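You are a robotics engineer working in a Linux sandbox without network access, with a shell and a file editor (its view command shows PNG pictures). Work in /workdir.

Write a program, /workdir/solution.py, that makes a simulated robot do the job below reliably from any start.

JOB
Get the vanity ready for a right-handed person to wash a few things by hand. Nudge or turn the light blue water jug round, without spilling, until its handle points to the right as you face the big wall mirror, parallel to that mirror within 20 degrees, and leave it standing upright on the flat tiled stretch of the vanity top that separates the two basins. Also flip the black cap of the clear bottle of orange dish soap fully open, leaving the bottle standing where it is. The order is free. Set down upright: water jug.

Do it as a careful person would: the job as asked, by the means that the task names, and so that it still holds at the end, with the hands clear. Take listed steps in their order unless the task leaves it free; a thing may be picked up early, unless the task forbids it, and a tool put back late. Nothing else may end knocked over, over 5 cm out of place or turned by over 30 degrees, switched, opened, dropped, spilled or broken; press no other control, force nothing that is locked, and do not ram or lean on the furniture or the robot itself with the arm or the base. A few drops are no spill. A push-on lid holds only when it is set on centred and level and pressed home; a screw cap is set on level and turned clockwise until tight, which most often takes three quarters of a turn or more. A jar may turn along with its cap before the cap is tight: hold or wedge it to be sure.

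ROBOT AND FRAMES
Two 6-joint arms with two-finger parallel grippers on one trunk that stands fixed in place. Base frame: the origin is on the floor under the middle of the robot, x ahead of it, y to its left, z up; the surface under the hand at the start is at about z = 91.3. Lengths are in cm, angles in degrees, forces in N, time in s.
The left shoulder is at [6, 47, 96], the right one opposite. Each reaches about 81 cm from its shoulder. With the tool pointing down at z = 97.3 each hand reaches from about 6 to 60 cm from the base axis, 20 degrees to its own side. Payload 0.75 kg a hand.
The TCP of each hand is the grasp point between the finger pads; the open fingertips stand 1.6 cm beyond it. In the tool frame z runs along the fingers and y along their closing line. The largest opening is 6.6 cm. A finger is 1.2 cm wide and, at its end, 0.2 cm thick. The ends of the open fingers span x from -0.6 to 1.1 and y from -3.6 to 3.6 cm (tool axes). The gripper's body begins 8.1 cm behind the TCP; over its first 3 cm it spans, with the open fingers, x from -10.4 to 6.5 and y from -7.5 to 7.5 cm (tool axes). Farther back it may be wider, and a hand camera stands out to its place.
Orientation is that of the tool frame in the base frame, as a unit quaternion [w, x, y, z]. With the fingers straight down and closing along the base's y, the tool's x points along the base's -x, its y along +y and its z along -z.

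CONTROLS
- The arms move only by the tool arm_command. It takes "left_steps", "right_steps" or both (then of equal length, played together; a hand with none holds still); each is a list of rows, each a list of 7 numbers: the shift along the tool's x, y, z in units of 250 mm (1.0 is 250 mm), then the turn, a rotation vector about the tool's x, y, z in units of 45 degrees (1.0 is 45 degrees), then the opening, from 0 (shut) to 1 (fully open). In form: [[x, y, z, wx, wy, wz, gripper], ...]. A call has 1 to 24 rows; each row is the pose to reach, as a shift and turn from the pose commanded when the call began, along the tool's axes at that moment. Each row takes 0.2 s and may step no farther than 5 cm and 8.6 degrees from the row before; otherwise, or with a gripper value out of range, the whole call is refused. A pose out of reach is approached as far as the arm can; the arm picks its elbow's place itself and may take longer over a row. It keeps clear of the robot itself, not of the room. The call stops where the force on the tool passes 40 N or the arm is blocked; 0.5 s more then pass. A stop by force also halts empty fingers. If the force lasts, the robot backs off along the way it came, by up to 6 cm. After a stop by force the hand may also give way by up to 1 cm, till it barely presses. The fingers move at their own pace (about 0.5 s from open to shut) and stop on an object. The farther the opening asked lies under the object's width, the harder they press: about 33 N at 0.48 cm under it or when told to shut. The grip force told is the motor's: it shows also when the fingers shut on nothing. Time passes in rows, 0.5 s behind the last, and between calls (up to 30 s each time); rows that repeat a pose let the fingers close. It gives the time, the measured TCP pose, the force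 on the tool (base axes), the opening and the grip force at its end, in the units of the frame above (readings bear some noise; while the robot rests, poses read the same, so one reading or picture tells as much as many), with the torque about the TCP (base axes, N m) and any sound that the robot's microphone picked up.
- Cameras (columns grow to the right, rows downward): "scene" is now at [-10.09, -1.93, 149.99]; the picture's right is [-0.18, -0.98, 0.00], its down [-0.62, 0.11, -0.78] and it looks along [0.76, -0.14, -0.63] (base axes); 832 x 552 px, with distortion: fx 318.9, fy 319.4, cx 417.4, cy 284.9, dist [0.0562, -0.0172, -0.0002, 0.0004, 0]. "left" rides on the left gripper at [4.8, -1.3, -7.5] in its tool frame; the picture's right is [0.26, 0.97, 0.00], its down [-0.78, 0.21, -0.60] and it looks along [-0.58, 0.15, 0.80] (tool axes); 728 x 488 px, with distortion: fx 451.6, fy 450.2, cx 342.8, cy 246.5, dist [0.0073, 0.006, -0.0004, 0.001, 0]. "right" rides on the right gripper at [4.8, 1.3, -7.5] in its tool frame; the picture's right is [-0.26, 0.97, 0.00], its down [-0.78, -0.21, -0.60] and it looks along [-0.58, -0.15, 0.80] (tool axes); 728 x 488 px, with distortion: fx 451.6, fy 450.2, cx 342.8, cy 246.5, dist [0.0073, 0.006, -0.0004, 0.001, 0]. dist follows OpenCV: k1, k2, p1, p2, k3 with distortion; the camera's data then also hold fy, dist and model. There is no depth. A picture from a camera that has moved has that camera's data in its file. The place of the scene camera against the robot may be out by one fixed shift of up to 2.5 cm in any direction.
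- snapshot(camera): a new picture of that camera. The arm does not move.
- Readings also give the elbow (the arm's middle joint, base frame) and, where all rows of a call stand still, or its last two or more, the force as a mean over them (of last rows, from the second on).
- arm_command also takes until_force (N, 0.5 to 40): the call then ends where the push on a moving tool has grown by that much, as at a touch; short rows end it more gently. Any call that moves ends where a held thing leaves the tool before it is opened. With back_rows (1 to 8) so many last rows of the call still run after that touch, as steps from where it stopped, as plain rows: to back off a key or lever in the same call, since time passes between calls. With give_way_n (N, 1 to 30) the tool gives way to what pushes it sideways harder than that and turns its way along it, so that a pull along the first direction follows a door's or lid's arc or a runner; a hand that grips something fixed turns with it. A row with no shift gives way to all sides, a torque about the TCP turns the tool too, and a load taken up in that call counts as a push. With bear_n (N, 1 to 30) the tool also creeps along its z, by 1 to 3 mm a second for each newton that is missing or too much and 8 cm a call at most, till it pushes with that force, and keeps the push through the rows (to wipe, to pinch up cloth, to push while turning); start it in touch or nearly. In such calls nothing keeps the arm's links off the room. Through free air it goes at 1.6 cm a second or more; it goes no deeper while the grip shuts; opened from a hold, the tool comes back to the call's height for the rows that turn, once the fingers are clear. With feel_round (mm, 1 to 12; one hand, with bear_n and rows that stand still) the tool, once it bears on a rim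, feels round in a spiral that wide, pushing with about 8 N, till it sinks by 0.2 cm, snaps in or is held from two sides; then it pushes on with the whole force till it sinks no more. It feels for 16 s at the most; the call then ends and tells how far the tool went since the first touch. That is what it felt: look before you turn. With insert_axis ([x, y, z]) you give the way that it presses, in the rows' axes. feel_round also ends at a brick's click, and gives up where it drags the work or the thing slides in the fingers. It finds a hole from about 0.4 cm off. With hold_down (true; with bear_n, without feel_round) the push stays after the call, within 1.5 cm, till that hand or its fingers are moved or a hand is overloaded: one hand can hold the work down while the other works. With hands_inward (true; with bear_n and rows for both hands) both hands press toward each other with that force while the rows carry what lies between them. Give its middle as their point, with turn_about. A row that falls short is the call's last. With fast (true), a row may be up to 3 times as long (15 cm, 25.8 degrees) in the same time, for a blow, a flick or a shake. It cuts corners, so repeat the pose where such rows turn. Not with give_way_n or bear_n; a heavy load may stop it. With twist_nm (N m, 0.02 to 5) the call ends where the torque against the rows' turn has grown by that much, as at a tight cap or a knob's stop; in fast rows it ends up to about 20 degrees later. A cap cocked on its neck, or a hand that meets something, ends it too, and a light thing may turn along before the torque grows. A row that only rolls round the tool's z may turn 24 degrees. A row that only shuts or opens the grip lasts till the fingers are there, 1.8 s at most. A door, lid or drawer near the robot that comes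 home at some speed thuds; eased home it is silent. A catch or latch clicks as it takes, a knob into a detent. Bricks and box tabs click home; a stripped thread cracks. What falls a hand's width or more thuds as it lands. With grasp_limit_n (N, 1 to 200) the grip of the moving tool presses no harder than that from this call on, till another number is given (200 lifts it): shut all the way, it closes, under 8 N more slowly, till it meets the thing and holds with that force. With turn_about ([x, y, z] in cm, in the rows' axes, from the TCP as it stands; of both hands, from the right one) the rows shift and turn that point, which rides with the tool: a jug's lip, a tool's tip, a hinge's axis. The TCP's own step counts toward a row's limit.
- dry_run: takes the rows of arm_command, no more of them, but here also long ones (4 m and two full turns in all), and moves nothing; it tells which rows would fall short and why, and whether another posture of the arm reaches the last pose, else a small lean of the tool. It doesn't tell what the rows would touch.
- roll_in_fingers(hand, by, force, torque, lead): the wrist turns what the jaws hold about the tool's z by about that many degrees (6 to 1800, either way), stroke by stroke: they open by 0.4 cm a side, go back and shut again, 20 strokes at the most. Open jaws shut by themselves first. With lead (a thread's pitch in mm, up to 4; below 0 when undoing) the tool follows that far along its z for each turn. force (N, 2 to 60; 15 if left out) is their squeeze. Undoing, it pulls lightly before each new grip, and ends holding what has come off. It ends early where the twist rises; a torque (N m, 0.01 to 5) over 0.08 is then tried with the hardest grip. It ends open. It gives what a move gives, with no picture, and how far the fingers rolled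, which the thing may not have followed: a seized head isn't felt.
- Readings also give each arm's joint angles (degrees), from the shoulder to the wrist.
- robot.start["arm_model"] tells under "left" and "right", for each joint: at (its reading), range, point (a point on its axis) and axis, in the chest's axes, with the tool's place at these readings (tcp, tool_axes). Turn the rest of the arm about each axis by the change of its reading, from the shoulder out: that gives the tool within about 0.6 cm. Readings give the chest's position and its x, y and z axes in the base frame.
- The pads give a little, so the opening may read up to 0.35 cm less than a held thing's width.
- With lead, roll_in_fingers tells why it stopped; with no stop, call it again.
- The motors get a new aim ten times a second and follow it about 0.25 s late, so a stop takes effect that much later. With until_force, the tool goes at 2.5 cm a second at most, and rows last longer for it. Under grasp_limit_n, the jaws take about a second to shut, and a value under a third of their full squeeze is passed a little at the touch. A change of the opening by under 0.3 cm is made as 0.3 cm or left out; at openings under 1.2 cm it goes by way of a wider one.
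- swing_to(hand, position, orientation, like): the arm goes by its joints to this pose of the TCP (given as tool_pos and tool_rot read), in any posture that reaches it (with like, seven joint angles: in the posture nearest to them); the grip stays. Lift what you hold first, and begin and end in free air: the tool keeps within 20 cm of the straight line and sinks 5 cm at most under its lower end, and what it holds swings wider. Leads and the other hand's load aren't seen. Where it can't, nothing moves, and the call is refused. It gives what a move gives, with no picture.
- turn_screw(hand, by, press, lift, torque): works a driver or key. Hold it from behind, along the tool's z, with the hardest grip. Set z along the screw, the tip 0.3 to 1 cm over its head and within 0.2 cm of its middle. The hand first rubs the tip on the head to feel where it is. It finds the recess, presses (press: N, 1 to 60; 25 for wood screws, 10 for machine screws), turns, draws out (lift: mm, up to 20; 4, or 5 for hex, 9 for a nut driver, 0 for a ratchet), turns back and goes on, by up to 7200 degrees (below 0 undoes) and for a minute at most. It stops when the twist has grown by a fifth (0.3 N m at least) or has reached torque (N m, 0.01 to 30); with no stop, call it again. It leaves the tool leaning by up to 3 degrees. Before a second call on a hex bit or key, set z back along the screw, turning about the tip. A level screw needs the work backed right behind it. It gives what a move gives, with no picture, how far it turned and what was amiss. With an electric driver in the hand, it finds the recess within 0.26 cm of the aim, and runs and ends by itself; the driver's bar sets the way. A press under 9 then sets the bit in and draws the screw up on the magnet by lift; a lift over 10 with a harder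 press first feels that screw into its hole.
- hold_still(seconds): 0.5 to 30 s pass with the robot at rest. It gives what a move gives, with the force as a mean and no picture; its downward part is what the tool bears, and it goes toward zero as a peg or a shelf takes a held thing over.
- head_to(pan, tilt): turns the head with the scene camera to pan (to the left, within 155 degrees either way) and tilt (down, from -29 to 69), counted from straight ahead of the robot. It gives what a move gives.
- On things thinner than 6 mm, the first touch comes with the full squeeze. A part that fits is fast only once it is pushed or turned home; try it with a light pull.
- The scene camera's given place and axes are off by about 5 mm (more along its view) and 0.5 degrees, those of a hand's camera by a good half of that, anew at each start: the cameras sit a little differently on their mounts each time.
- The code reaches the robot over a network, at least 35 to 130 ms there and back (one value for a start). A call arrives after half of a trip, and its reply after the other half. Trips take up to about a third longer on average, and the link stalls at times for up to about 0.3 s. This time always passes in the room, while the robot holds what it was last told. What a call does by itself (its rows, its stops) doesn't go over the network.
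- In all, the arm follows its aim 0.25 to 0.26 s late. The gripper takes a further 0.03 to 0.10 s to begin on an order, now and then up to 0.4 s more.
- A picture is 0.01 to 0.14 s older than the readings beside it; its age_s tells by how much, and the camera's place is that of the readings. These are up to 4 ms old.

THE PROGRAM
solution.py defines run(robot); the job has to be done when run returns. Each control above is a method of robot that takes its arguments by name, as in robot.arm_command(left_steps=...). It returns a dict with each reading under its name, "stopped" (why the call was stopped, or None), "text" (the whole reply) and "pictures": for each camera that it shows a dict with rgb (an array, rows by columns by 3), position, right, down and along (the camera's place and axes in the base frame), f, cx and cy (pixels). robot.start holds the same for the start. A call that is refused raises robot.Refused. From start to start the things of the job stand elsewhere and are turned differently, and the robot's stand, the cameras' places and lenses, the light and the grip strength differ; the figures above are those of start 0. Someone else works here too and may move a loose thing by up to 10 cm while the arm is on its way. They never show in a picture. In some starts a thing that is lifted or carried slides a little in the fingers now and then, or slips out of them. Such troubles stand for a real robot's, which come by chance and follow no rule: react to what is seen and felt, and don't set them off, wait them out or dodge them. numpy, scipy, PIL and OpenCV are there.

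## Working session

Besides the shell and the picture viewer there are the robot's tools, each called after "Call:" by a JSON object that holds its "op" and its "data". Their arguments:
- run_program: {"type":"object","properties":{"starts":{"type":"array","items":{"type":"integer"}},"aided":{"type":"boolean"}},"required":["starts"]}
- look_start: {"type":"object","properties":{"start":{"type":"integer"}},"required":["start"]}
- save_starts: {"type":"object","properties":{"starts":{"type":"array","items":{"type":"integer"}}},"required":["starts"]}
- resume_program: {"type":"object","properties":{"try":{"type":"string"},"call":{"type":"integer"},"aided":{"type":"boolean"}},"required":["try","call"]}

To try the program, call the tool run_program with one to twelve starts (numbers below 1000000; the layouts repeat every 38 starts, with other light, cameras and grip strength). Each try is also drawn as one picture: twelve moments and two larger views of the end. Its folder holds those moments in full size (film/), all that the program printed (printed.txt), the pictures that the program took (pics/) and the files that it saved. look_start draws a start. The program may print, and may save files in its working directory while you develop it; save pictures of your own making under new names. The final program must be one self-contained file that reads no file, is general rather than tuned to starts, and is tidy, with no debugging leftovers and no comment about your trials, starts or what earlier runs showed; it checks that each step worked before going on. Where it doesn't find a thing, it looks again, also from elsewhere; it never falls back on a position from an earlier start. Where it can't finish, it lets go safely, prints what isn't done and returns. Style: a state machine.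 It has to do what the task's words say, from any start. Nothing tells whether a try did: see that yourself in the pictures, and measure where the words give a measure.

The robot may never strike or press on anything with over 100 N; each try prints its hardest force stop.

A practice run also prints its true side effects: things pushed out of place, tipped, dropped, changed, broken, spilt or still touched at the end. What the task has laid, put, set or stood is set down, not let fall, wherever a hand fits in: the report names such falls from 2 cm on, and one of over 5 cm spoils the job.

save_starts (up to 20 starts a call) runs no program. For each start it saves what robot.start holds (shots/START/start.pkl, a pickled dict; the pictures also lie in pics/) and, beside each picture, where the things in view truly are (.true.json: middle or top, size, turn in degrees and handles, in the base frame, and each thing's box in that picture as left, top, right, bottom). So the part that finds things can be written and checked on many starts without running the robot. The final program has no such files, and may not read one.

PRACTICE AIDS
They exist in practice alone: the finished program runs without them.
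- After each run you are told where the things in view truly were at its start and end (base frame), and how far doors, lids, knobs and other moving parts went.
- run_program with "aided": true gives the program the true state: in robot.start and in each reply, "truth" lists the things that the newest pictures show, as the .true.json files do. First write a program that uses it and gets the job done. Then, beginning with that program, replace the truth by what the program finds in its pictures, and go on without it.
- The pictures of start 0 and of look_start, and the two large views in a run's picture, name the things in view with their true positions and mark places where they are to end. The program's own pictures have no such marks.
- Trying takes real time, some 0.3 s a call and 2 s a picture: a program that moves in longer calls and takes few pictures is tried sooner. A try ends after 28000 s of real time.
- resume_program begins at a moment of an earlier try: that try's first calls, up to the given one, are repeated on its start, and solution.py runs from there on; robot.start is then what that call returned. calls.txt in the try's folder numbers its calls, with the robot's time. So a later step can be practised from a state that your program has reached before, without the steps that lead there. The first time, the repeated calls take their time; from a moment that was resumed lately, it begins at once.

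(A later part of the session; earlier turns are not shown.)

Call:
{"op": "run_program", "data": {"starts": [4188,4231,4274,4313,4352,4392,4433,4474,4513,4553,4594,4624]}}

```text
start 4188: the program ran to its end; ended at 144 s after 54 calls; force stops 0; side effects: none; picture: runs/038_start4188/film.png
truly, at the start (base frame, cm): water jug middle [34.9, 9.7, 98.3], turned -25.0 degrees; dish soap bottle lid middle [57.7, -31.2, 110.7], turned to -0.0 degrees (shut 0.0, open 150.0); grey cleaning cloth middle [32.9, 33.7, 92.6], its own corners [[22.5, 25.3, 86.7], [47.0, 28.9, 93.3], [46.7, 36.8, 89.5], [21.3, 41.4, 87.4]], 36% lying open; dish soap bottle middle [57.8, -31.2, 100.8], turned -62.0 degrees; window side drain stopper middle [48.5, 51.5, 80.1], slid to 0.0 (shut 0.0, open 0.8); doorway side drain stopper middle [48.5, -63.0, 80.1], slid to 0.0 (shut 0.0, open 0.8); window side cold tap middle [68.8, 42.4, 95.9], turned to 0.0 degrees (shut 0.0, open 80.0); doorway side hot tap middle [68.8, -52.1, 95.9], turned to 0.0 degrees (shut 0.0, open 80.0); orange cleaning cloth middle [42.7, -10.1, 94.5], its own corners [[39.4, -23.4, 91.6], [54.2, -11.1, 91.6], [48.4, -1.1, 91.6], [29.4, -5.0, 91.6]], 57% lying open
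truly, at the end (base frame, cm): water jug middle [36.5, 11.1, 98.3], turned -90.0 degrees; vanity top top [52.0, -6.0, 91.3], turned 0.0 degrees; dish soap bottle lid middle [60.0, -30.0, 110.8], turned to 150.0 degrees (shut 0.0, open 150.0); grey cleaning cloth middle [32.9, 33.7, 92.6], its own corners [[22.5, 25.3, 86.7], [47.0, 28.9, 93.3], [46.7, 36.8, 89.5], [21.3, 41.4, 87.4]], 36% lying open; dish soap bottle middle [57.8, -31.1, 100.8], turned -64.0 degrees; window side drain stopper middle [48.5, 51.5, 80.1], slid to 0.0 (shut 0.0, open 0.8); window side cold tap middle [68.8, 42.4, 95.9], turned to 0.0 degrees (shut 0.0, open 80.0); doorway side drain stopper middle [48.5, -63.0, 80.1], slid to 0.0 (shut 0.0, open 0.8); orange cleaning cloth middle [42.7, -10.1, 94.5], its own corners [[39.4, -23.4, 91.6], [54.2, -11.1, 91.6], [48.4, -1.1, 91.6], [29.4, -5.0, 91.6]], 57% lying open; doorway side hot tap middle [68.8, -52.1, 95.9], turned to 0.0 degrees (shut 0.0, open 80.0)
truly, parts that move: dish soap bottle lid turns from 0 (shut) to 150 (open) degrees: -0 at the start, -0 to 150 on the way, 150 at the end; window side drain stopper slides from 0 (shut) to 8 (open) mm: 0 at the start, 0 to 0 on the way, 0 at the end; doorway side drain stopper slides from 0 (shut) to 8 (open) mm: 0 at the start, 0 to 0 on the way, 0 at the end; window side cold tap turns from 0 (shut) to 80 (open) degrees: 0 at the start, 0 to 0 on the way, 0 at the end; doorway side hot tap turns from 0 (shut) to 80 (open) degrees: 0 at the start, 0 to 0 on the way, 0 at the end
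The handle is -60 degrees off, with 8 cm of room round the jug
The handle is 2 degrees off, with 12 cm of room round the jug
The lid stands at 86 degrees
The lid stands at 158 degrees
Done: turning the jug
Done: opening the cap

start 4231: the program ran to its end; ended at 135 s after 54 calls; force stops 0; side effects: none; picture: runs/038_start4231/film.png
truly, at the start (base frame, cm): water jug middle [51.8, 24.2, 98.3], turned -4.0 degrees; dish soap bottle lid middle [57.7, -26.2, 110.7], turned to -0.0 degrees (shut 0.0, open 150.0); grey cleaning cloth middle [32.9, 38.7, 92.6], its own corners [[22.5, 30.3, 86.7], [47.0, 33.9, 93.3], [46.7, 41.8, 89.5], [21.3, 46.4, 87.4]], 36% lying open; dish soap bottle middle [57.8, -26.2, 100.8], turned -62.0 degrees; window side drain stopper middle [48.5, 56.5, 80.1], slid to 0.0 (shut 0.0, open 0.8); doorway side drain stopper middle [48.5, -58.0, 80.1], slid to 0.0 (shut 0.0, open 0.8); window side cold tap middle [68.8, 47.4, 95.9], turned to 0.0 degrees (shut 0.0, open 80.0); doorway side hot tap middle [68.8, -47.1, 95.9], turned to 0.0 degrees (shut 0.0, open 80.0)
truly, at the end (base frame, cm): water jug middle [49.2, 18.4, 98.3], turned -94.0 degrees; dish soap bottle lid middle [60.0, -25.0, 110.8], turned to 150.0 degrees (shut 0.0, open 150.0); grey cleaning cloth middle [32.9, 38.7, 92.6], its own corners [[22.5, 30.3, 86.7], [47.0, 33.9, 93.3], [46.7, 41.8, 89.5], [21.3, 46.4, 87.4]], 36% lying open; dish soap bottle middle [57.8, -26.2, 100.8], turned -62.0 degrees; window side drain stopper middle [48.5, 56.5, 80.1], slid to 0.0 (shut 0.0, open 0.8); doorway side drain stopper middle [48.5, -58.0, 80.1], slid to 0.0 (shut 0.0, open 0.8); window side cold tap middle [68.8, 47.4, 95.9],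 turned to 0.0 degrees (shut 0.0, open 80.0); doorway side hot tap middle [68.8, -47.1, 95.9], turned to 0.0 degrees (shut 0.0, open 80.0)
truly, parts that move: dish soap bottle lid turns from 0 (shut) to 150 (open) degrees: -0 at the start, -0 to 150 on the way, 150 at the end; window side drain stopper slides from 0 (shut) to 8 (open) mm: 0 at the start, 0 to 0 on the way, 0 at the end; doorway side drain stopper slides from 0 (shut) to 8 (open) mm: 0 at the start, 0 to 0 on the way, 0 at the end; window side cold tap turns from 0 (shut) to 80 (open) degrees: 0 at the start, 0 to 0 on the way, 0 at the end; doorway side hot tap turns from 0 (shut) to 80 (open) degrees: 0 at the start, 0 to 0 on the way, 0 at the end; window side drain lift rod slides from 0 (shut) to 24 (open) mm: -0 at the start, -0 to -0 on the way, -0 at the end; doorway side drain lift rod slides from 0 (shut) to 24 (open) mm: -0 at the start, -0 to -0 on the way, -0 at the end; doorway side cold tap turns from 0 (shut) to 80 (open) degrees: 0 at the start, 0 to 0 on the way, 0 at the end
The handle is -84 degrees off, with 10 cm of room round the jug
The handle is 4 degrees off, with 10 cm of room round the jug
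The lid stands at 89 degrees
The lid stands at 156 degrees
Done: turning the jug
Done: opening the cap

start 4274: the program ran to its end; ended at 141 s after 53 calls; force stops 0; side effects: none; picture: runs/038_start4274/film.png
truly, at the start (base frame, cm): water jug middle [33.4, 8.9, 98.4], turned 25.0 degrees; dish soap bottle lid middle [57.7, -31.2, 110.7], turned to -0.0 degrees (shut 0.0, open 150.0); grey cleaning cloth middle [32.9, 33.7, 92.6], its own corners [[22.5, 25.3, 86.7], [47.0, 28.9, 93.3], [46.7, 36.8, 89.5], [21.3, 41.4, 87.4]], 36% lying open; dish soap bottle middle [57.8, -31.2, 100.8], turned -62.0 degrees; window side drain stopper middle [48.5, 51.5, 80.1], slid to 0.0 (shut 0.0, open 0.8); doorway side drain stopper middle [48.5, -63.0, 80.1], slid to 0.0 (shut 0.0, open 0.8); window side cold tap middle [68.8, 42.4, 95.9], turned to 0.0 degrees (shut 0.0, open 80.0); doorway side hot tap middle [68.8, -52.1, 95.9], turned to 0.0 degrees (shut 0.0, open 80.0); orange cleaning cloth middle [42.7, -10.1, 94.5], its own corners [[39.4, -23.4, 91.6], [54.2, -11.1, 91.6], [48.4, -1.1, 91.6], [29.4, -5.0, 91.6]], 57% lying open
truly, at the end (base frame, cm): water jug middle [38.9, 8.7, 98.3], turned -84.0 degrees; vanity top top [52.0, -6.0, 91.3], turned 0.0 degrees; dish soap bottle lid middle [60.0, -30.1, 110.8], turned to 150.0 degrees (shut 0.0, open 150.0); grey cleaning cloth middle [32.9, 33.7, 92.6], its own corners [[22.5, 25.3, 86.7], [47.0, 28.9, 93.3], [46.7, 36.8, 89.5], [21.3, 41.4, 87.4]], 36% lying open; dish soap bottle middle [57.7, -31.1, 100.8], turned -65.0 degrees; window side drain stopper middle [48.5, 51.5, 80.1], slid to 0.0 (shut 0.0, open 0.8); window side cold tap middle [68.8, 42.4, 95.9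], turned to 0.0 degrees (shut 0.0, open 80.0); doorway side drain stopper middle [48.5, -63.0, 80.1], slid to 0.0 (shut 0.0, open 0.8); doorway side hot tap middle [68.8, -52.1, 95.9], turned to 0.0 degrees (shut 0.0, open 80.0); orange cleaning cloth middle [42.7, -10.1, 94.5], its own corners [[39.4, -23.4, 91.6], [54.2, -11.1, 91.6], [48.4, -1.1, 91.6], [29.4, -5.0, 91.6]], 57% lying open
truly, parts that move: dish soap bottle lid turns from 0 (shut) to 150 (open) degrees: -0 at the start, -0 to 150 on the way, 150 at the end; window side drain stopper slides from 0 (shut) to 8 (open) mm: 0 at the start, 0 to 0 on the way, 0 at the end; doorway side drain stopper slides from 0 (shut) to 8 (open) mm: 0 at the start, 0 to 0 on the way, 0 at the end; window side cold tap turns from 0 (shut) to 80 (open) degrees: 0 at the start, 0 to 0 on the way, 0 at the end; doorway side hot tap turns from 0 (shut) to 80 (open) degrees: 0 at the start, 0 to 0 on the way, 0 at the end; doorway side drain lift rod slides from 0 (shut) to 24 (open) mm: -0 at the start, -0 to -0 on the way, -0 at the end
The handle is -112 degrees off, with 6 cm of room round the jug
The handle is -6 degrees off, with 10 cm of room round the jug
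The lid stands at 44 degrees
The lid stands at 153 degrees
Done: turning the jug
Done: opening the cap

start 4313: the program ran to its end; ended at 136 s after 51 calls; force stops 0; side effects: none; picture: runs/038_start4313/film.png
truly, at the start (base frame, cm): water jug middle [52.6, 18.1, 98.3], turned -138.0 degrees; dish soap bottle lid middle [62.7, -31.2, 110.7], turned to -0.0 degrees (shut 0.0, open 150.0); grey cleaning cloth middle [37.9, 33.7, 92.6], its own corners [[27.5, 25.3, 86.7], [52.0, 28.9, 93.3], [51.7, 36.8, 89.5], [26.3, 41.4, 87.4]], 36% lying open; dish soap bottle middle [62.8, -31.2, 100.8], turned -62.0 degrees; window side drain stopper middle [53.5, 51.5, 80.1], slid to 0.0 (shut 0.0, open 0.8)
truly, at the end (base frame, cm): water jug middle [46.6, 9.2, 98.3], turned -93.0 degrees; vanity top top [57.0, -6.0, 91.3], turned 0.0 degrees; dish soap bottle lid middle [65.0, -30.0, 110.8], turned to 150.0 degrees (shut 0.0, open 150.0); grey cleaning cloth middle [37.9, 33.7, 92.6], its own corners [[27.5, 25.3, 86.7], [52.0, 28.9, 93.3], [51.7, 36.8, 89.5], [26.3, 41.4, 87.4]], 36% lying open; dish soap bottle middle [62.8, -31.2, 100.8], turned -62.0 degrees; window side drain stopper middle [53.5, 51.5, 80.1], slid to 0.0 (shut 0.0, open 0.8)
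truly, parts that move: dish soap bottle lid turns from 0 (shut) to 150 (open) degrees: -0 at the start, -0 to 150 on the way, 150 at the end; window side drain stopper slides from 0 (shut) to 8 (open) mm: 0 at the start, 0 to 0 on the way, 0 at the end; window side cold tap turns from 0 (shut) to 80 (open) degrees: 0 at the start, 0 to 0 on the way, 0 at the end; doorway side hot tap turns from 0 (shut) to 80 (open) degrees: 0 at the start, 0 to 0 on the way, 0 at the end; doorway side drain lift rod slides from 0 (shut) to 24 (open) mm: -0 at the start, -0 to -0 on the way, -0 at the end; doorway side drain stopper slides from 0 (shut) to 8 (open) mm: 0 at the start, 0 to 0 on the way, 0 at the end; doorway side cold tap turns from 0 (shut) to 80 (open) degrees: 0 at the start, 0 to 0 on the way, 0 at the end
The handle is 48 degrees off, with 10 cm of room round the jug
The handle is 4 degrees off, with 10 cm of room round the jug
The lid stands at 64 degrees
The lid stands at 157 degrees
Done: turning the jug
Done: opening the cap

start 4352: the program ran to its end; ended at 150 s after 58 calls; force stops 0; side effects: none; picture: runs/038_start4352/film.png
truly, at the start (base frame, cm): water jug middle [35.4, 13.4, 98.3], turned 85.0 degrees; dish soap bottle lid middle [57.7, -31.2, 110.7], turned to -0.0 degrees (shut 0.0, open 150.0); grey cleaning cloth middle [32.9, 33.7, 92.6], its own corners [[22.5, 25.3, 86.7], [47.0, 28.9, 93.3], [46.7, 36.8, 89.5], [21.3, 41.4, 87.4]], 36% lying open; dish soap bottle middle [57.8, -31.2, 100.8], turned -62.0 degrees; window side drain stopper middle [48.5, 51.5, 80.1], slid to 0.0 (shut 0.0, open 0.8); doorway side drain stopper middle [48.5, -63.0, 80.1], slid to 0.0 (shut 0.0, open 0.8); window side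 cold tap middle [68.8, 42.4, 95.9], turned to 0.0 degrees (shut 0.0, open 80.0); doorway side hot tap middle [68.8, -52.1, 95.9], turned to 0.0 degrees (shut 0.0, open 80.0); orange cleaning cloth middle [42.7, -10.1, 94.5], its own corners [[39.4, -23.4, 91.6], [54.2, -11.1, 91.6], [48.4, -1.1, 91.6], [29.4, -5.0, 91.6]], 57% lying open
truly, at the end (base frame, cm): water jug middle [37.9, 9.6, 98.3], turned -92.0 degrees; vanity top top [52.0, -6.0, 91.3], turned 0.0 degrees; dish soap bottle lid middle [60.0, -30.0, 110.8], turned to 150.0 degrees (shut 0.0, open 150.0); grey cleaning cloth middle [32.9, 33.7, 92.6], its own corners [[22.5, 25.3, 86.7], [47.0, 28.9, 93.3], [46.7, 36.8, 89.5], [21.3, 41.4, 87.4]], 36% lying open; dish soap bottle middle [57.8, -31.2, 100.8], turned -62.0 degrees; window side drain stopper middle [48.5, 51.5, 80.1], slid to 0.0 (shut 0.0, open 0.8); doorway side drain stopper middle [48.5, -63.0, 80.1], slid to 0.0 (shut 0.0, open 0.8); window side cold tap middle [68.8, 42.4, 95.9], turned to 0.0 degrees (shut 0.0, open 80.0); doorway side hot tap middle [68.8, -52.1, 95.9], turned to 0.0 degrees (shut 0.0, open 80.0); orange cleaning cloth middle [42.7, -10.1, 94.5], its own corners [[39.4, -23.4, 91.6], [54.2, -11.1, 91.6], [48.4, -1.1, 91.6], [29.4, -5.0, 91.6]], 57% lying open
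truly, parts that move: dish soap bottle lid turns from 0 (shut) to 150 (open) degrees: -0 at the start, -0 to 150 on the way, 150 at the end; window side drain stopper slides from 0 (shut) to 8 (open) mm: 0 at the start, 0 to 0 on the way, 0 at the end; doorway side drain stopper slides from 0 (shut) to 8 (open) mm: 0 at the start, 0 to 0 on the way, 0 at the end; window side cold tap turns from 0 (shut) to 80 (open) degrees: 0 at the start, 0 to 0 on the way, 0 at the end; doorway side hot tap turns from 0 (shut) to 80 (open) degrees: 0 at the start, 0 to 0 on the way, 0 at the end; doorway side drain lift rod slides from 0 (shut) to 24 (open) mm: -0 at the start, -0 to -0 on the way, -0 at the end; doorway side cold tap turns from 0 (shut) to 80 (open) degrees: 0 at the start, 0 to 0 on the way, 0 at the end
The handle is -178 degrees off, with 10 cm of room round the jug
The handle is 4 degrees off, with 10 cm of room round the jug
The lid stands at 115 degrees
The lid stands at 155 degrees
Done: turning the jug
Done: opening the cap

start 4392: the program ran to its end; ended at 147 s after 54 calls; force stops 0; side effects: none; picture: runs/038_start4392/film.png
truly, at the start (base frame, cm): water jug middle [41.7, 16.7, 98.3], turned 92.0 degrees; dish soap bottle lid middle [62.7, -31.2, 110.7], turned to -0.0 degrees (shut 0.0, open 150.0); grey cleaning cloth middle [37.9, 33.7, 92.6], its own corners [[27.5, 25.3, 86.7], [52.0, 28.9, 93.3], [51.7, 36.8, 89.5], [26.3, 41.4, 87.4]], 36% lying open; dish soap bottle middle [62.8, -31.2, 100.8], turned -62.0 degrees; window side drain stopper middle [53.5, 51.5, 80.1], slid to 0.0 (shut 0.0, open 0.8)
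truly, at the end (base frame, cm): water jug middle [41.1, 12.8, 98.3], turned -90.0 degrees; vanity top top [57.0, -6.0, 91.3], turned 0.0 degrees; dish soap bottle lid middle [64.9, -30.0, 110.8], turned to 150.0 degrees (shut 0.0, open 150.0); grey cleaning cloth middle [37.9, 33.7, 92.6], its own corners [[27.5, 25.3, 86.7], [52.0, 28.9, 93.3], [51.7, 36.8, 89.5], [26.3, 41.4, 87.4]], 36% lying open; dish soap bottle middle [62.7, -31.1, 100.8], turned -64.0 degrees; window side drain stopper middle [53.5, 51.5, 80.1], slid to 0.0 (shut 0.0, open 0.8)
truly, parts that move: dish soap bottle lid turns from 0 (shut) to 150 (open) degrees: -0 at the start, -0 to 150 on the way, 150 at the end; window side drain stopper slides from 0 (shut) to 8 (open) mm: 0 at the start, 0 to 0 on the way, 0 at the end; window side cold tap turns from 0 (shut) to 80 (open) degrees: 0 at the start, 0 to 0 on the way, 0 at the end; doorway side hot tap turns from 0 (shut) to 80 (open) degrees: 0 at the start, 0 to 0 on the way, 0 at the end; doorway side drain lift rod slides from 0 (shut) to 24 (open) mm: -0 at the start, -0 to -0 on the way, -0 at the end; doorway side drain stopper slides from 0 (shut) to 8 (open) mm: 0 at the start, 0 to 0 on the way, 0 at the end; doorway side cold tap turns from 0 (shut) to 80 (open) degrees: 0 at the start, 0 to 0 on the way, 0 at the end
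The handle is 178 degrees off, with 10 cm of room round the jug
The handle is 0 degrees off, with 10 cm of room round the jug
The lid stands at 117 degrees
The lid stands at 154 degrees
Done: turning the jug
Done: opening the cap

start 4433: the program ran to its end; ended at 169 s after 62 calls; force stops 0; side effects: none; picture: runs/038_start4433/film.png
truly, at the start (base frame, cm): water jug middle [33.7, 13.1, 98.3], turned -130.0 degrees; dish soap bottle lid middle [57.7, -31.2, 110.7], turned to -0.0 degrees (shut 0.0, open 150.0); grey cleaning cloth middle [32.9, 33.7, 92.6], its own corners [[22.5, 25.3, 86.7], [47.0, 28.9, 93.3], [46.7, 36.8, 89.5], [21.3, 41.4, 87.4]], 36% lying open; dish soap bottle middle [57.8, -31.2, 100.8], turned -62.0 degrees; window side drain stopper middle [48.5, 51.5, 80.1], slid to 0.0 (shut 0.0, open 0.8); doorway side drain stopper middle [48.5, -63.0, 80.1], slid to 0.0 (shut 0.0, open 0.8); window side cold tap middle [68.8, 42.4, 95.9], turned to 0.0 degrees (shut 0.0, open 80.0); doorway side hot tap middle [68.8, -52.1, 95.9], turned to 0.0 degrees (shut 0.0, open 80.0); orange cleaning cloth middle [42.7, -10.1, 94.5], its own corners [[39.4, -23.4, 91.6], [54.2, -11.1, 91.6], [48.4, -1.1, 91.6], [29.4, -5.0, 91.6]], 57% lying open
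truly, at the end (base frame, cm): water jug middle [39.4, 11.5, 98.3], turned -89.0 degrees; vanity top top [52.0, -6.0, 91.3], turned 0.0 degrees; dish soap bottle lid middle [60.0, -30.0, 110.8], turned to 150.0 degrees (shut 0.0, open 150.0); grey cleaning cloth middle [32.9, 33.7, 92.6], its own corners [[22.5, 25.3, 86.7], [47.0, 28.9, 93.3], [46.7, 36.8, 89.5], [21.3, 41.4, 87.4]], 36% lying open; dish soap bottle middle [57.8, -31.2, 100.8], turned -62.0 degrees; window side drain stopper middle [48.5, 51.5, 80.1], slid to 0.0 (shut 0.0, open 0.8); window side cold tap middle [68.8, 42.4, 95.9], turned to 0.0 degrees (shut 0.0, open 80.0); doorway side drain stopper middle [48.5, -63.0, 80.1], slid to 0.0 (shut 0.0, open 0.8); doorway side hot tap middle [68.8, -52.1, 95.9], turned to 0.0 degrees (shut 0.0, open 80.0)
truly, parts that move: dish soap bottle lid turns from 0 (shut) to 150 (open) degrees: -0 at the start, -0 to 150 on the way, 150 at the end; window side drain stopper slides from 0 (shut) to 8 (open) mm: 0 at the start, 0 to 0 on the way, 0 at the end; doorway side drain stopper slides from 0 (shut) to 8 (open) mm: 0 at the start, 0 to 0 on the way, 0 at the end; window side cold tap turns from 0 (shut) to 80 (open) degrees: 0 at the start, 0 to 0 on the way, 0 at the end; doorway side hot tap turns from 0 (shut) to 80 (open) degrees: 0 at the start, 0 to 0 on the way, 0 at the end; doorway side drain lift rod slides from 0 (shut) to 24 (open) mm: -0 at the start, -0 to -0 on the way, -0 at the end; doorway side cold tap turns from 0 (shut) to 80 (open) degrees: 0 at the start, 0 to 0 on the way, 0 at the end
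The handle is 42 degrees off, with 10 cm of room round the jug
The handle is 2 degrees off, with 11 cm of room round the jug
The lid stands at 120 degrees
The lid stands at 145 degrees
The lid stands at 152 degrees
Done: turning the jug
Done: opening the cap

start 4474: the program ran to its end; ended at 147 s after 56 calls; force stops 0; side effects: none; picture: runs/038_start4474/film.png
truly, at the start (base frame, cm): water jug middle [46.4, 20.6, 98.3], turned -176.0 degrees; dish soap bottle lid middle [57.7, -21.2, 110.7], turned to -0.0 degrees (shut 0.0, open 150.0); grey cleaning cloth middle [32.9, 43.7, 92.6], its own corners [[22.5, 35.3, 86.7], [47.0, 38.9, 93.3], [46.7, 46.8, 89.5], [21.3, 51.4, 87.4]], 36% lying open; measuring tub middle [32.4, -83.8, 101.3], turned -60.0 degrees; doorway side drain stopper middle [48.5, -53.0, 80.1], slid to 0.0 (shut 0.0, open 0.8); dish soap bottle middle [57.8, -21.2, 100.8], turned -62.0 degrees; window side drain stopper middle [48.5, 61.5, 80.1], slid to 0.0 (shut 0.0, open 0.8); doorway side hot tap middle [68.8, -42.1, 95.9], turned to 0.0 degrees (shut 0.0, open 80.0); window side cold tap middle [68.8, 52.4, 95.9], turned to 0.0 degrees (shut 0.0, open 80.0)
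truly, at the end (base frame, cm): water jug middle [52.5, 19.1, 98.3], turned -95.0 degrees; dish soap bottle lid middle [60.0, -20.0, 110.8], turned to 150.0 degrees (shut 0.0, open 150.0); grey cleaning cloth middle [32.9, 43.7, 92.6], its own corners [[22.5, 35.3, 86.7], [47.0, 38.9, 93.3], [46.7, 46.8, 89.5], [21.3, 51.4, 87.4]], 36% lying open; measuring tub middle [32.4, -83.8, 101.3], turned -60.0 degrees; doorway side drain stopper middle [48.5, -53.0, 80.1], slid to 0.0 (shut 0.0, open 0.8); dish soap bottle middle [57.8, -21.2, 100.8], turned -62.0 degrees; window side drain stopper middle [48.5, 61.5, 80.1], slid to 0.0 (shut 0.0, open 0.8); window side cold tap middle [68.8, 52.4, 95.9], turned to 0.0 degrees (shut 0.0, open 80.0); doorway side hot tap middle [68.8, -42.1, 95.9], turned to 0.0 degrees (shut 0.0, open 80.0)
truly, parts that move: dish soap bottle lid turns from 0 (shut) to 150 (open) degrees: -0 at the start, -0 to 150 on the way, 150 at the end; doorway side drain stopper slides from 0 (shut) to 8 (open) mm: 0 at the start, 0 to 0 on the way, 0 at the end; window side drain stopper slides from 0 (shut) to 8 (open) mm: 0 at the start, 0 to 0 on the way, 0 at the end; doorway side hot tap turns from 0 (shut) to 80 (open) degrees: 0 at the start, 0 to 0 on the way, 0 at the end; window side cold tap turns from 0 (shut) to 80 (open) degrees: 0 at the start, 0 to 0 on the way, 0 at the end; doorway side cold tap turns from 0 (shut) to 80 (open) degrees: 0 at the start, 0 to 0 on the way, 0 at the end
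The handle is 82 degrees off, with 11 cm of room round the jug
The handle is 2 degrees off, with 13 cm of room round the jug
The lid stands at 49 degrees
The lid stands at 152 degrees
Done: turning the jug
Done: opening the cap

start 4513: the program ran to its end; ended at 137 s after 50 calls; force stops 0; side effects: none; picture: runs/038_start4513/film.png
truly, at the start (base frame, cm): water jug middle [35.1, 23.8, 98.3], turned 29.0 degrees; dish soap bottle lid middle [57.7, -26.2, 110.7], turned to -0.0 degrees (shut 0.0, open 150.0); grey cleaning cloth middle [32.9, 38.7, 92.6], its own corners [[22.5, 30.3, 86.7], [47.0, 33.9, 93.3], [46.7, 41.8, 89.5], [21.3, 46.4, 87.4]], 36% lying open; dish soap bottle middle [57.8, -26.2, 100.8], turned -62.0 degrees; window side drain stopper middle [48.5, 56.5, 80.1], slid to 0.0 (shut 0.0, open 0.8); doorway side drain stopper middle [48.5, -58.0, 80.1], slid to 0.0 (shut 0.0, open 0.8); window side cold tap middle [68.8, 47.4, 95.9], turned to 0.0 degrees (shut 0.0, open 80.0); doorway side hot tap middle [68.8, -47.1, 95.9], turned to 0.0 degrees (shut 0.0, open 80.0)
truly, at the end (base frame, cm): water jug middle [39.8, 19.5, 98.3], turned -86.0 degrees; vanity top top [52.0, -1.0, 91.3], turned 0.0 degrees; dish soap bottle lid middle [60.0, -25.0, 110.8], turned to 150.0 degrees (shut 0.0, open 150.0); grey cleaning cloth middle [32.9, 38.7, 92.6], its own corners [[22.5, 30.3, 86.7], [47.0, 33.9, 93.3], [46.7, 41.8, 89.5], [21.3, 46.4, 87.4]], 36% lying open; dish soap bottle middle [57.8, -26.2, 100.8], turned -62.0 degrees; window side drain stopper middle [48.5, 56.5, 80.1], slid to 0.0 (shut 0.0, open 0.8); doorway side drain stopper middle [48.5, -58.0, 80.1], slid to 0.0 (shut 0.0, open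 0.8); window side cold tap middle [68.8, 47.4, 95.9], turned to 0.0 degrees (shut 0.0, open 80.0); doorway side hot tap middle [68.8, -47.1, 95.9], turned to 0.0 degrees (shut 0.0, open 80.0)
truly, parts that move: dish soap bottle lid turns from 0 (shut) to 150 (open) degrees: -0 at the start, -0 to 150 on the way, 150 at the end; window side drain stopper slides from 0 (shut) to 8 (open) mm: 0 at the start, 0 to 0 on the way, 0 at the end; doorway side drain stopper slides from 0 (shut) to 8 (open) mm: 0 at the start, 0 to 0 on the way, 0 at the end; window side cold tap turns from 0 (shut) to 80 (open) degrees: 0 at the start, 0 to 0 on the way, 0 at the end; doorway side hot tap turns from 0 (shut) to 80 (open) degrees: 0 at the start, 0 to 0 on the way, 0 at the end; doorway side drain lift rod slides from 0 (shut) to 24 (open) mm: -0 at the start, -0 to -0 on the way, -0 at the end; doorway side cold tap turns from 0 (shut) to 80 (open) degrees: 0 at the start, 0 to 0 on the way, 0 at the end
The handle is -120 degrees off, with 8 cm of room round the jug
The handle is -4 degrees off, with 10 cm of room round the jug
The lid stands at 28 degrees
The lid stands at 155 degrees
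Done: turning the jug
Done: opening the cap

start 4553: the program ran to its end; ended at 141 s after 54 calls; force stops 0; side effects: none; picture: runs/038_start4553/film.png
truly, at the start (base frame, cm): water jug middle [49.3, 12.4, 98.3], turned 170.0 degrees; dish soap bottle lid middle [57.7, -31.2, 110.7], turned to -0.0 degrees (shut 0.0, open 150.0); grey cleaning cloth middle [32.9, 33.7, 92.6], its own corners [[22.5, 25.3, 86.7], [47.0, 28.9, 93.3], [46.7, 36.8, 89.5], [21.3, 41.4, 87.4]], 36% lying open; dish soap bottle middle [57.8, -31.2, 100.8], turned -62.0 degrees; window side drain stopper middle [48.5, 51.5, 80.1], slid to 0.0 (shut 0.0, open 0.8); doorway side drain stopper middle [48.5, -63.0, 80.1], slid to 0.0 (shut 0.0, open 0.8); doorway side hot tap middle [68.8, -52.1, 95.9], turned to 0.0 degrees (shut 0.0, open 80.0); window side cold tap middle [68.8, 42.4, 95.9], turned to 0.0 degrees (shut 0.0, open 80.0); orange cleaning cloth middle [42.7, -10.1, 94.5], its own corners [[39.4, -23.4, 91.6], [54.2, -11.1, 91.6], [48.4, -1.1, 91.6], [29.4, -5.0, 91.6]], 57% lying open
truly, at the end (base frame, cm): water jug middle [41.1, 9.9, 98.3], turned -90.0 degrees; vanity top top [52.0, -6.0, 91.3], turned 0.0 degrees; dish soap bottle lid middle [60.0, -30.0, 110.8], turned to 150.0 degrees (shut 0.0, open 150.0); grey cleaning cloth middle [32.9, 33.7, 92.6], its own corners [[22.5, 25.3, 86.7], [47.0, 28.9, 93.3], [46.7, 36.8, 89.5], [21.3, 41.4, 87.4]], 36% lying open; dish soap bottle middle [57.8, -31.2, 100.8], turned -62.0 degrees; window side drain stopper middle [48.5, 51.5, 80.1], slid to 0.0 (shut 0.0, open 0.8); doorway side drain stopper middle [48.5, -63.0, 80.1], slid to 0.0 (shut 0.0, open 0.8); window side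 cold tap middle [68.8, 42.4, 95.9], turned to 0.0 degrees (shut 0.0, open 80.0); doorway side hot tap middle [68.8, -52.1, 95.9], turned to 0.0 degrees (shut 0.0, open 80.0); orange cleaning cloth middle [42.7, -10.1, 94.5], its own corners [[39.4, -23.4, 91.6], [54.2, -11.1, 91.6], [48.4, -1.1, 91.6], [29.4, -5.0, 91.6]], 57% lying open
truly, parts that move: dish soap bottle lid turns from 0 (shut) to 150 (open) degrees: -0 at the start, -0 to 150 on the way, 150 at the end; window side drain stopper slides from 0 (shut) to 8 (open) mm: 0 at the start, 0 to 0 on the way, 0 at the end; doorway side drain stopper slides from 0 (shut) to 8 (open) mm: 0 at the start, 0 to 0 on the way, 0 at the end; doorway side hot tap turns from 0 (shut) to 80 (open) degrees: 0 at the start, 0 to 0 on the way, 0 at the end; window side cold tap turns from 0 (shut) to 80 (open) degrees: 0 at the start, 0 to 0 on the way, 0 at the end; window side drain lift rod slides from 0 (shut) to 24 (open) mm: -0 at the start, -0 to -0 on the way, -0 at the end; doorway side cold tap turns from 0 (shut) to 80 (open) degrees: 0 at the start, 0 to 0 on the way, 0 at the end
The handle is 100 degrees off, with 13 cm of room round the jug
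The handle is 0 degrees off, with 12 cm of room round the jug
The lid stands at 47 degrees
The lid stands at 153 degrees
Done: turning the jug
Done: opening the cap

start 4594: the program ran to its end; ended at 132 s after 53 calls; force stops 0; side effects: none; picture: runs/038_start4594/film.png
truly, at the start (base frame, cm): water jug middle [39.4, 18.7, 98.3], turned -34.0 degrees; dish soap bottle lid middle [57.7, -31.2, 110.7], turned to -0.0 degrees (shut 0.0, open 150.0); grey cleaning cloth middle [32.9, 33.7, 92.6], its own corners [[22.5, 25.3, 86.7], [47.0, 28.9, 93.3], [46.7, 36.8, 89.5], [21.3, 41.4, 87.4]], 36% lying open; dish soap bottle middle [57.8, -31.2, 100.8], turned -62.0 degrees; window side drain stopper middle [48.5, 51.5, 80.1], slid to 0.0 (shut 0.0, open 0.8); doorway side drain stopper middle [48.5, -63.0, 80.1], slid to 0.0 (shut 0.0, open 0.8); window side cold tap middle [68.8, 42.4, 95.9], turned to 0.0 degrees (shut 0.0, open 80.0); doorway side hot tap middle [68.8, -52.1, 95.9], turned to 0.0 degrees (shut 0.0, open 80.0); orange cleaning cloth middle [42.7, -10.1, 94.5], its own corners [[39.4, -23.4, 91.6], [54.2, -11.1, 91.6], [48.4, -1.1, 91.6], [29.4, -5.0, 91.6]], 57% lying open
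truly, at the end (base frame, cm): water jug middle [39.0, 12.3, 98.3], turned -86.0 degrees; vanity top top [52.0, -6.0, 91.3], turned 0.0 degrees; dish soap bottle lid middle [60.0, -30.0, 110.8], turned to 150.0 degrees (shut 0.0, open 150.0); grey cleaning cloth middle [32.9, 33.7, 92.6], its own corners [[22.5, 25.3, 86.7], [47.0, 28.9, 93.3], [46.7, 36.8, 89.5], [21.3, 41.4, 87.4]], 36% lying open; dish soap bottle middle [57.8, -31.1, 100.8], turned -63.0 degrees; window side drain stopper middle [48.5, 51.5, 80.1], slid to 0.0 (shut 0.0, open 0.8); doorway side drain stopper middle [48.5, -63.0, 80.1], slid to 0.0 (shut 0.0, open 0.8); window side cold tap middle [68.8, 42.4, 95.9], turned to 0.0 degrees (shut 0.0, open 80.0); doorway side hot tap middle [68.8, -52.1, 95.9], turned to 0.0 degrees (shut 0.0, open 80.0); orange cleaning cloth middle [42.7, -10.1, 94.5], its own corners [[39.4, -23.4, 91.6], [54.2, -11.1, 91.6], [48.4, -1.1, 91.6], [29.4, -5.0, 91.6]], 57% lying open
truly, parts that move: dish soap bottle lid turns from 0 (shut) to 150 (open) degrees: -0 at the start, -0 to 150 on the way, 150 at the end; window side drain stopper slides from 0 (shut) to 8 (open) mm: 0 at the start, 0 to 0 on the way, 0 at the end; doorway side drain stopper slides from 0 (shut) to 8 (open) mm: 0 at the start, 0 to 0 on the way, 0 at the end; window side cold tap turns from 0 (shut) to 80 (open) degrees: 0 at the start, 0 to 0 on the way, 0 at the end; doorway side hot tap turns from 0 (shut) to 80 (open) degrees: 0 at the start, 0 to 0 on the way, 0 at the end; doorway side drain lift rod slides from 0 (shut) to 24 (open) mm: -0 at the start, -0 to -0 on the way, -0 at the end; doorway side cold tap turns from 0 (shut) to 80 (open) degrees: 0 at the start, 0 to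 0 on the way, 0 at the end
The handle is -52 degrees off, with 9 cm of room round the jug
The handle is -4 degrees off, with 10 cm of room round the jug
The lid stands at 107 degrees
The lid stands at 154 degrees
Done: turning the jug
Done: opening the cap

start 4624: the program ran to its end; ended at 171 s after 64 calls; force stops 0; side effects: none; picture: runs/038_start4624/film.png
truly, at the start (base frame, cm): water jug middle [45.1, 11.1, 98.3], turned 87.0 degrees; dish soap bottle lid middle [62.7, -31.2, 110.7], turned to -0.0 degrees (shut 0.0, open 150.0); grey cleaning cloth middle [37.9, 33.7, 92.6], its own corners [[27.5, 25.3, 86.7], [52.0, 28.9, 93.3], [51.7, 36.8, 89.5], [26.3, 41.4, 87.4]], 36% lying open; dish soap bottle middle [62.8, -31.2, 100.8], turned -62.0 degrees; window side drain stopper middle [53.5, 51.5, 80.1], slid to 0.0 (shut 0.0, open 0.8)
truly, at the end (base frame, cm): water jug middle [43.3, 11.4, 98.3], turned -83.0 degrees; vanity top top [57.0, -6.0, 91.3], turned 0.0 degrees; dish soap bottle lid middle [65.0, -30.0, 110.8], turned to 150.0 degrees (shut 0.0, open 150.0); grey cleaning cloth middle [37.9, 33.7, 92.6], its own corners [[27.5, 25.3, 86.7], [52.0, 28.9, 93.3], [51.7, 36.8, 89.5], [26.3, 41.4, 87.4]], 36% lying open; dish soap bottle middle [62.8, -31.2, 100.8], turned -62.0 degrees; window side drain stopper middle [53.5, 51.5, 80.1], slid to 0.0 (shut 0.0, open 0.8)
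truly, parts that move: dish soap bottle lid turns from 0 (shut) to 150 (open) degrees: -0 at the start, -0 to 150 on the way, 150 at the end; window side drain stopper slides from 0 (shut) to 8 (open) mm: 0 at the start, 0 to 0 on the way, 0 at the end; window side cold tap turns from 0 (shut) to 80 (open) degrees: 0 at the start, 0 to 0 on the way, 0 at the end; doorway side hot tap turns from 0 (shut) to 80 (open) degrees: 0 at the start, 0 to 0 on the way, 0 at the end; doorway side drain lift rod slides from 0 (shut) to 24 (open) mm: -0 at the start, -0 to -0 on the way, -0 at the end; doorway side drain stopper slides from 0 (shut) to 8 (open) mm: 0 at the start, 0 to 0 on the way, 0 at the end; doorway side cold tap turns from 0 (shut) to 80 (open) degrees: 0 at the start, 0 to 0 on the way, 0 at the end
The handle is -176 degrees off, with 10 cm of room round the jug
The handle is -88 degrees off, with 10 cm of room round the jug
The handle is -6 degrees off, with 10 cm of room round the jug
The lid stands at 45 degrees
The lid stands at 153 degrees
Done: turning the jug
Done: opening the cap
```

View /workdir/runs/038_start4392/film.png

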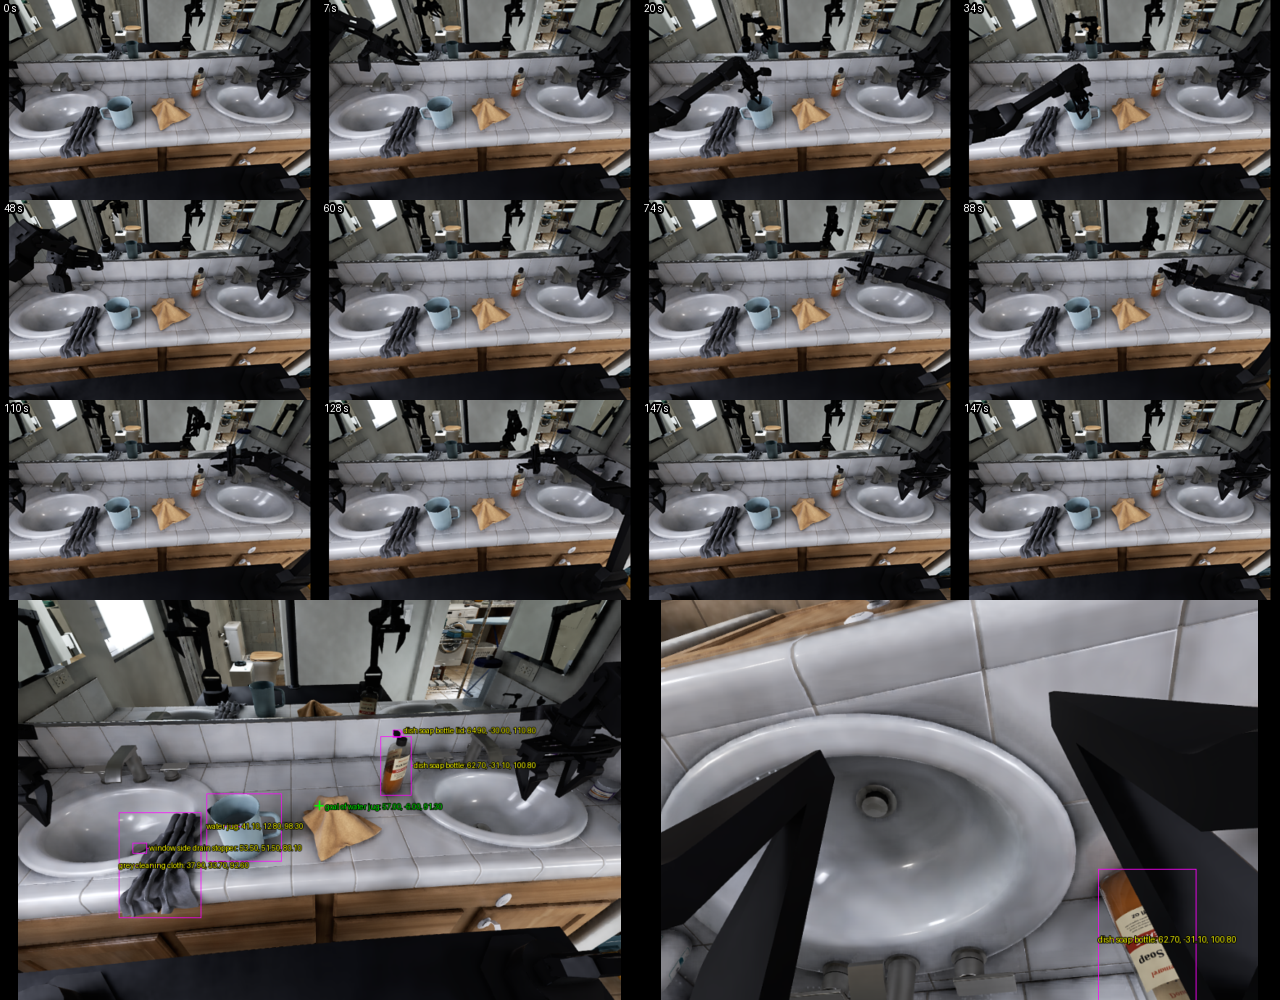

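```bash
cd /workdir; cmp solution.py runs/038_start4624/solution.py && echo "final file = tried file"; grep -hE "^[A-Z_]+:|NOT|Letting" runs/03[568]_*/printed.txt | sort | uniq -c; for d in runs/03[568]_*; do n=$(grep -c "The lid" $d/printed.txt); [ $n -ne 2 ] && echo $d $n; done; true
```

```text
final file = tried file
runs/038_start4433 3
```

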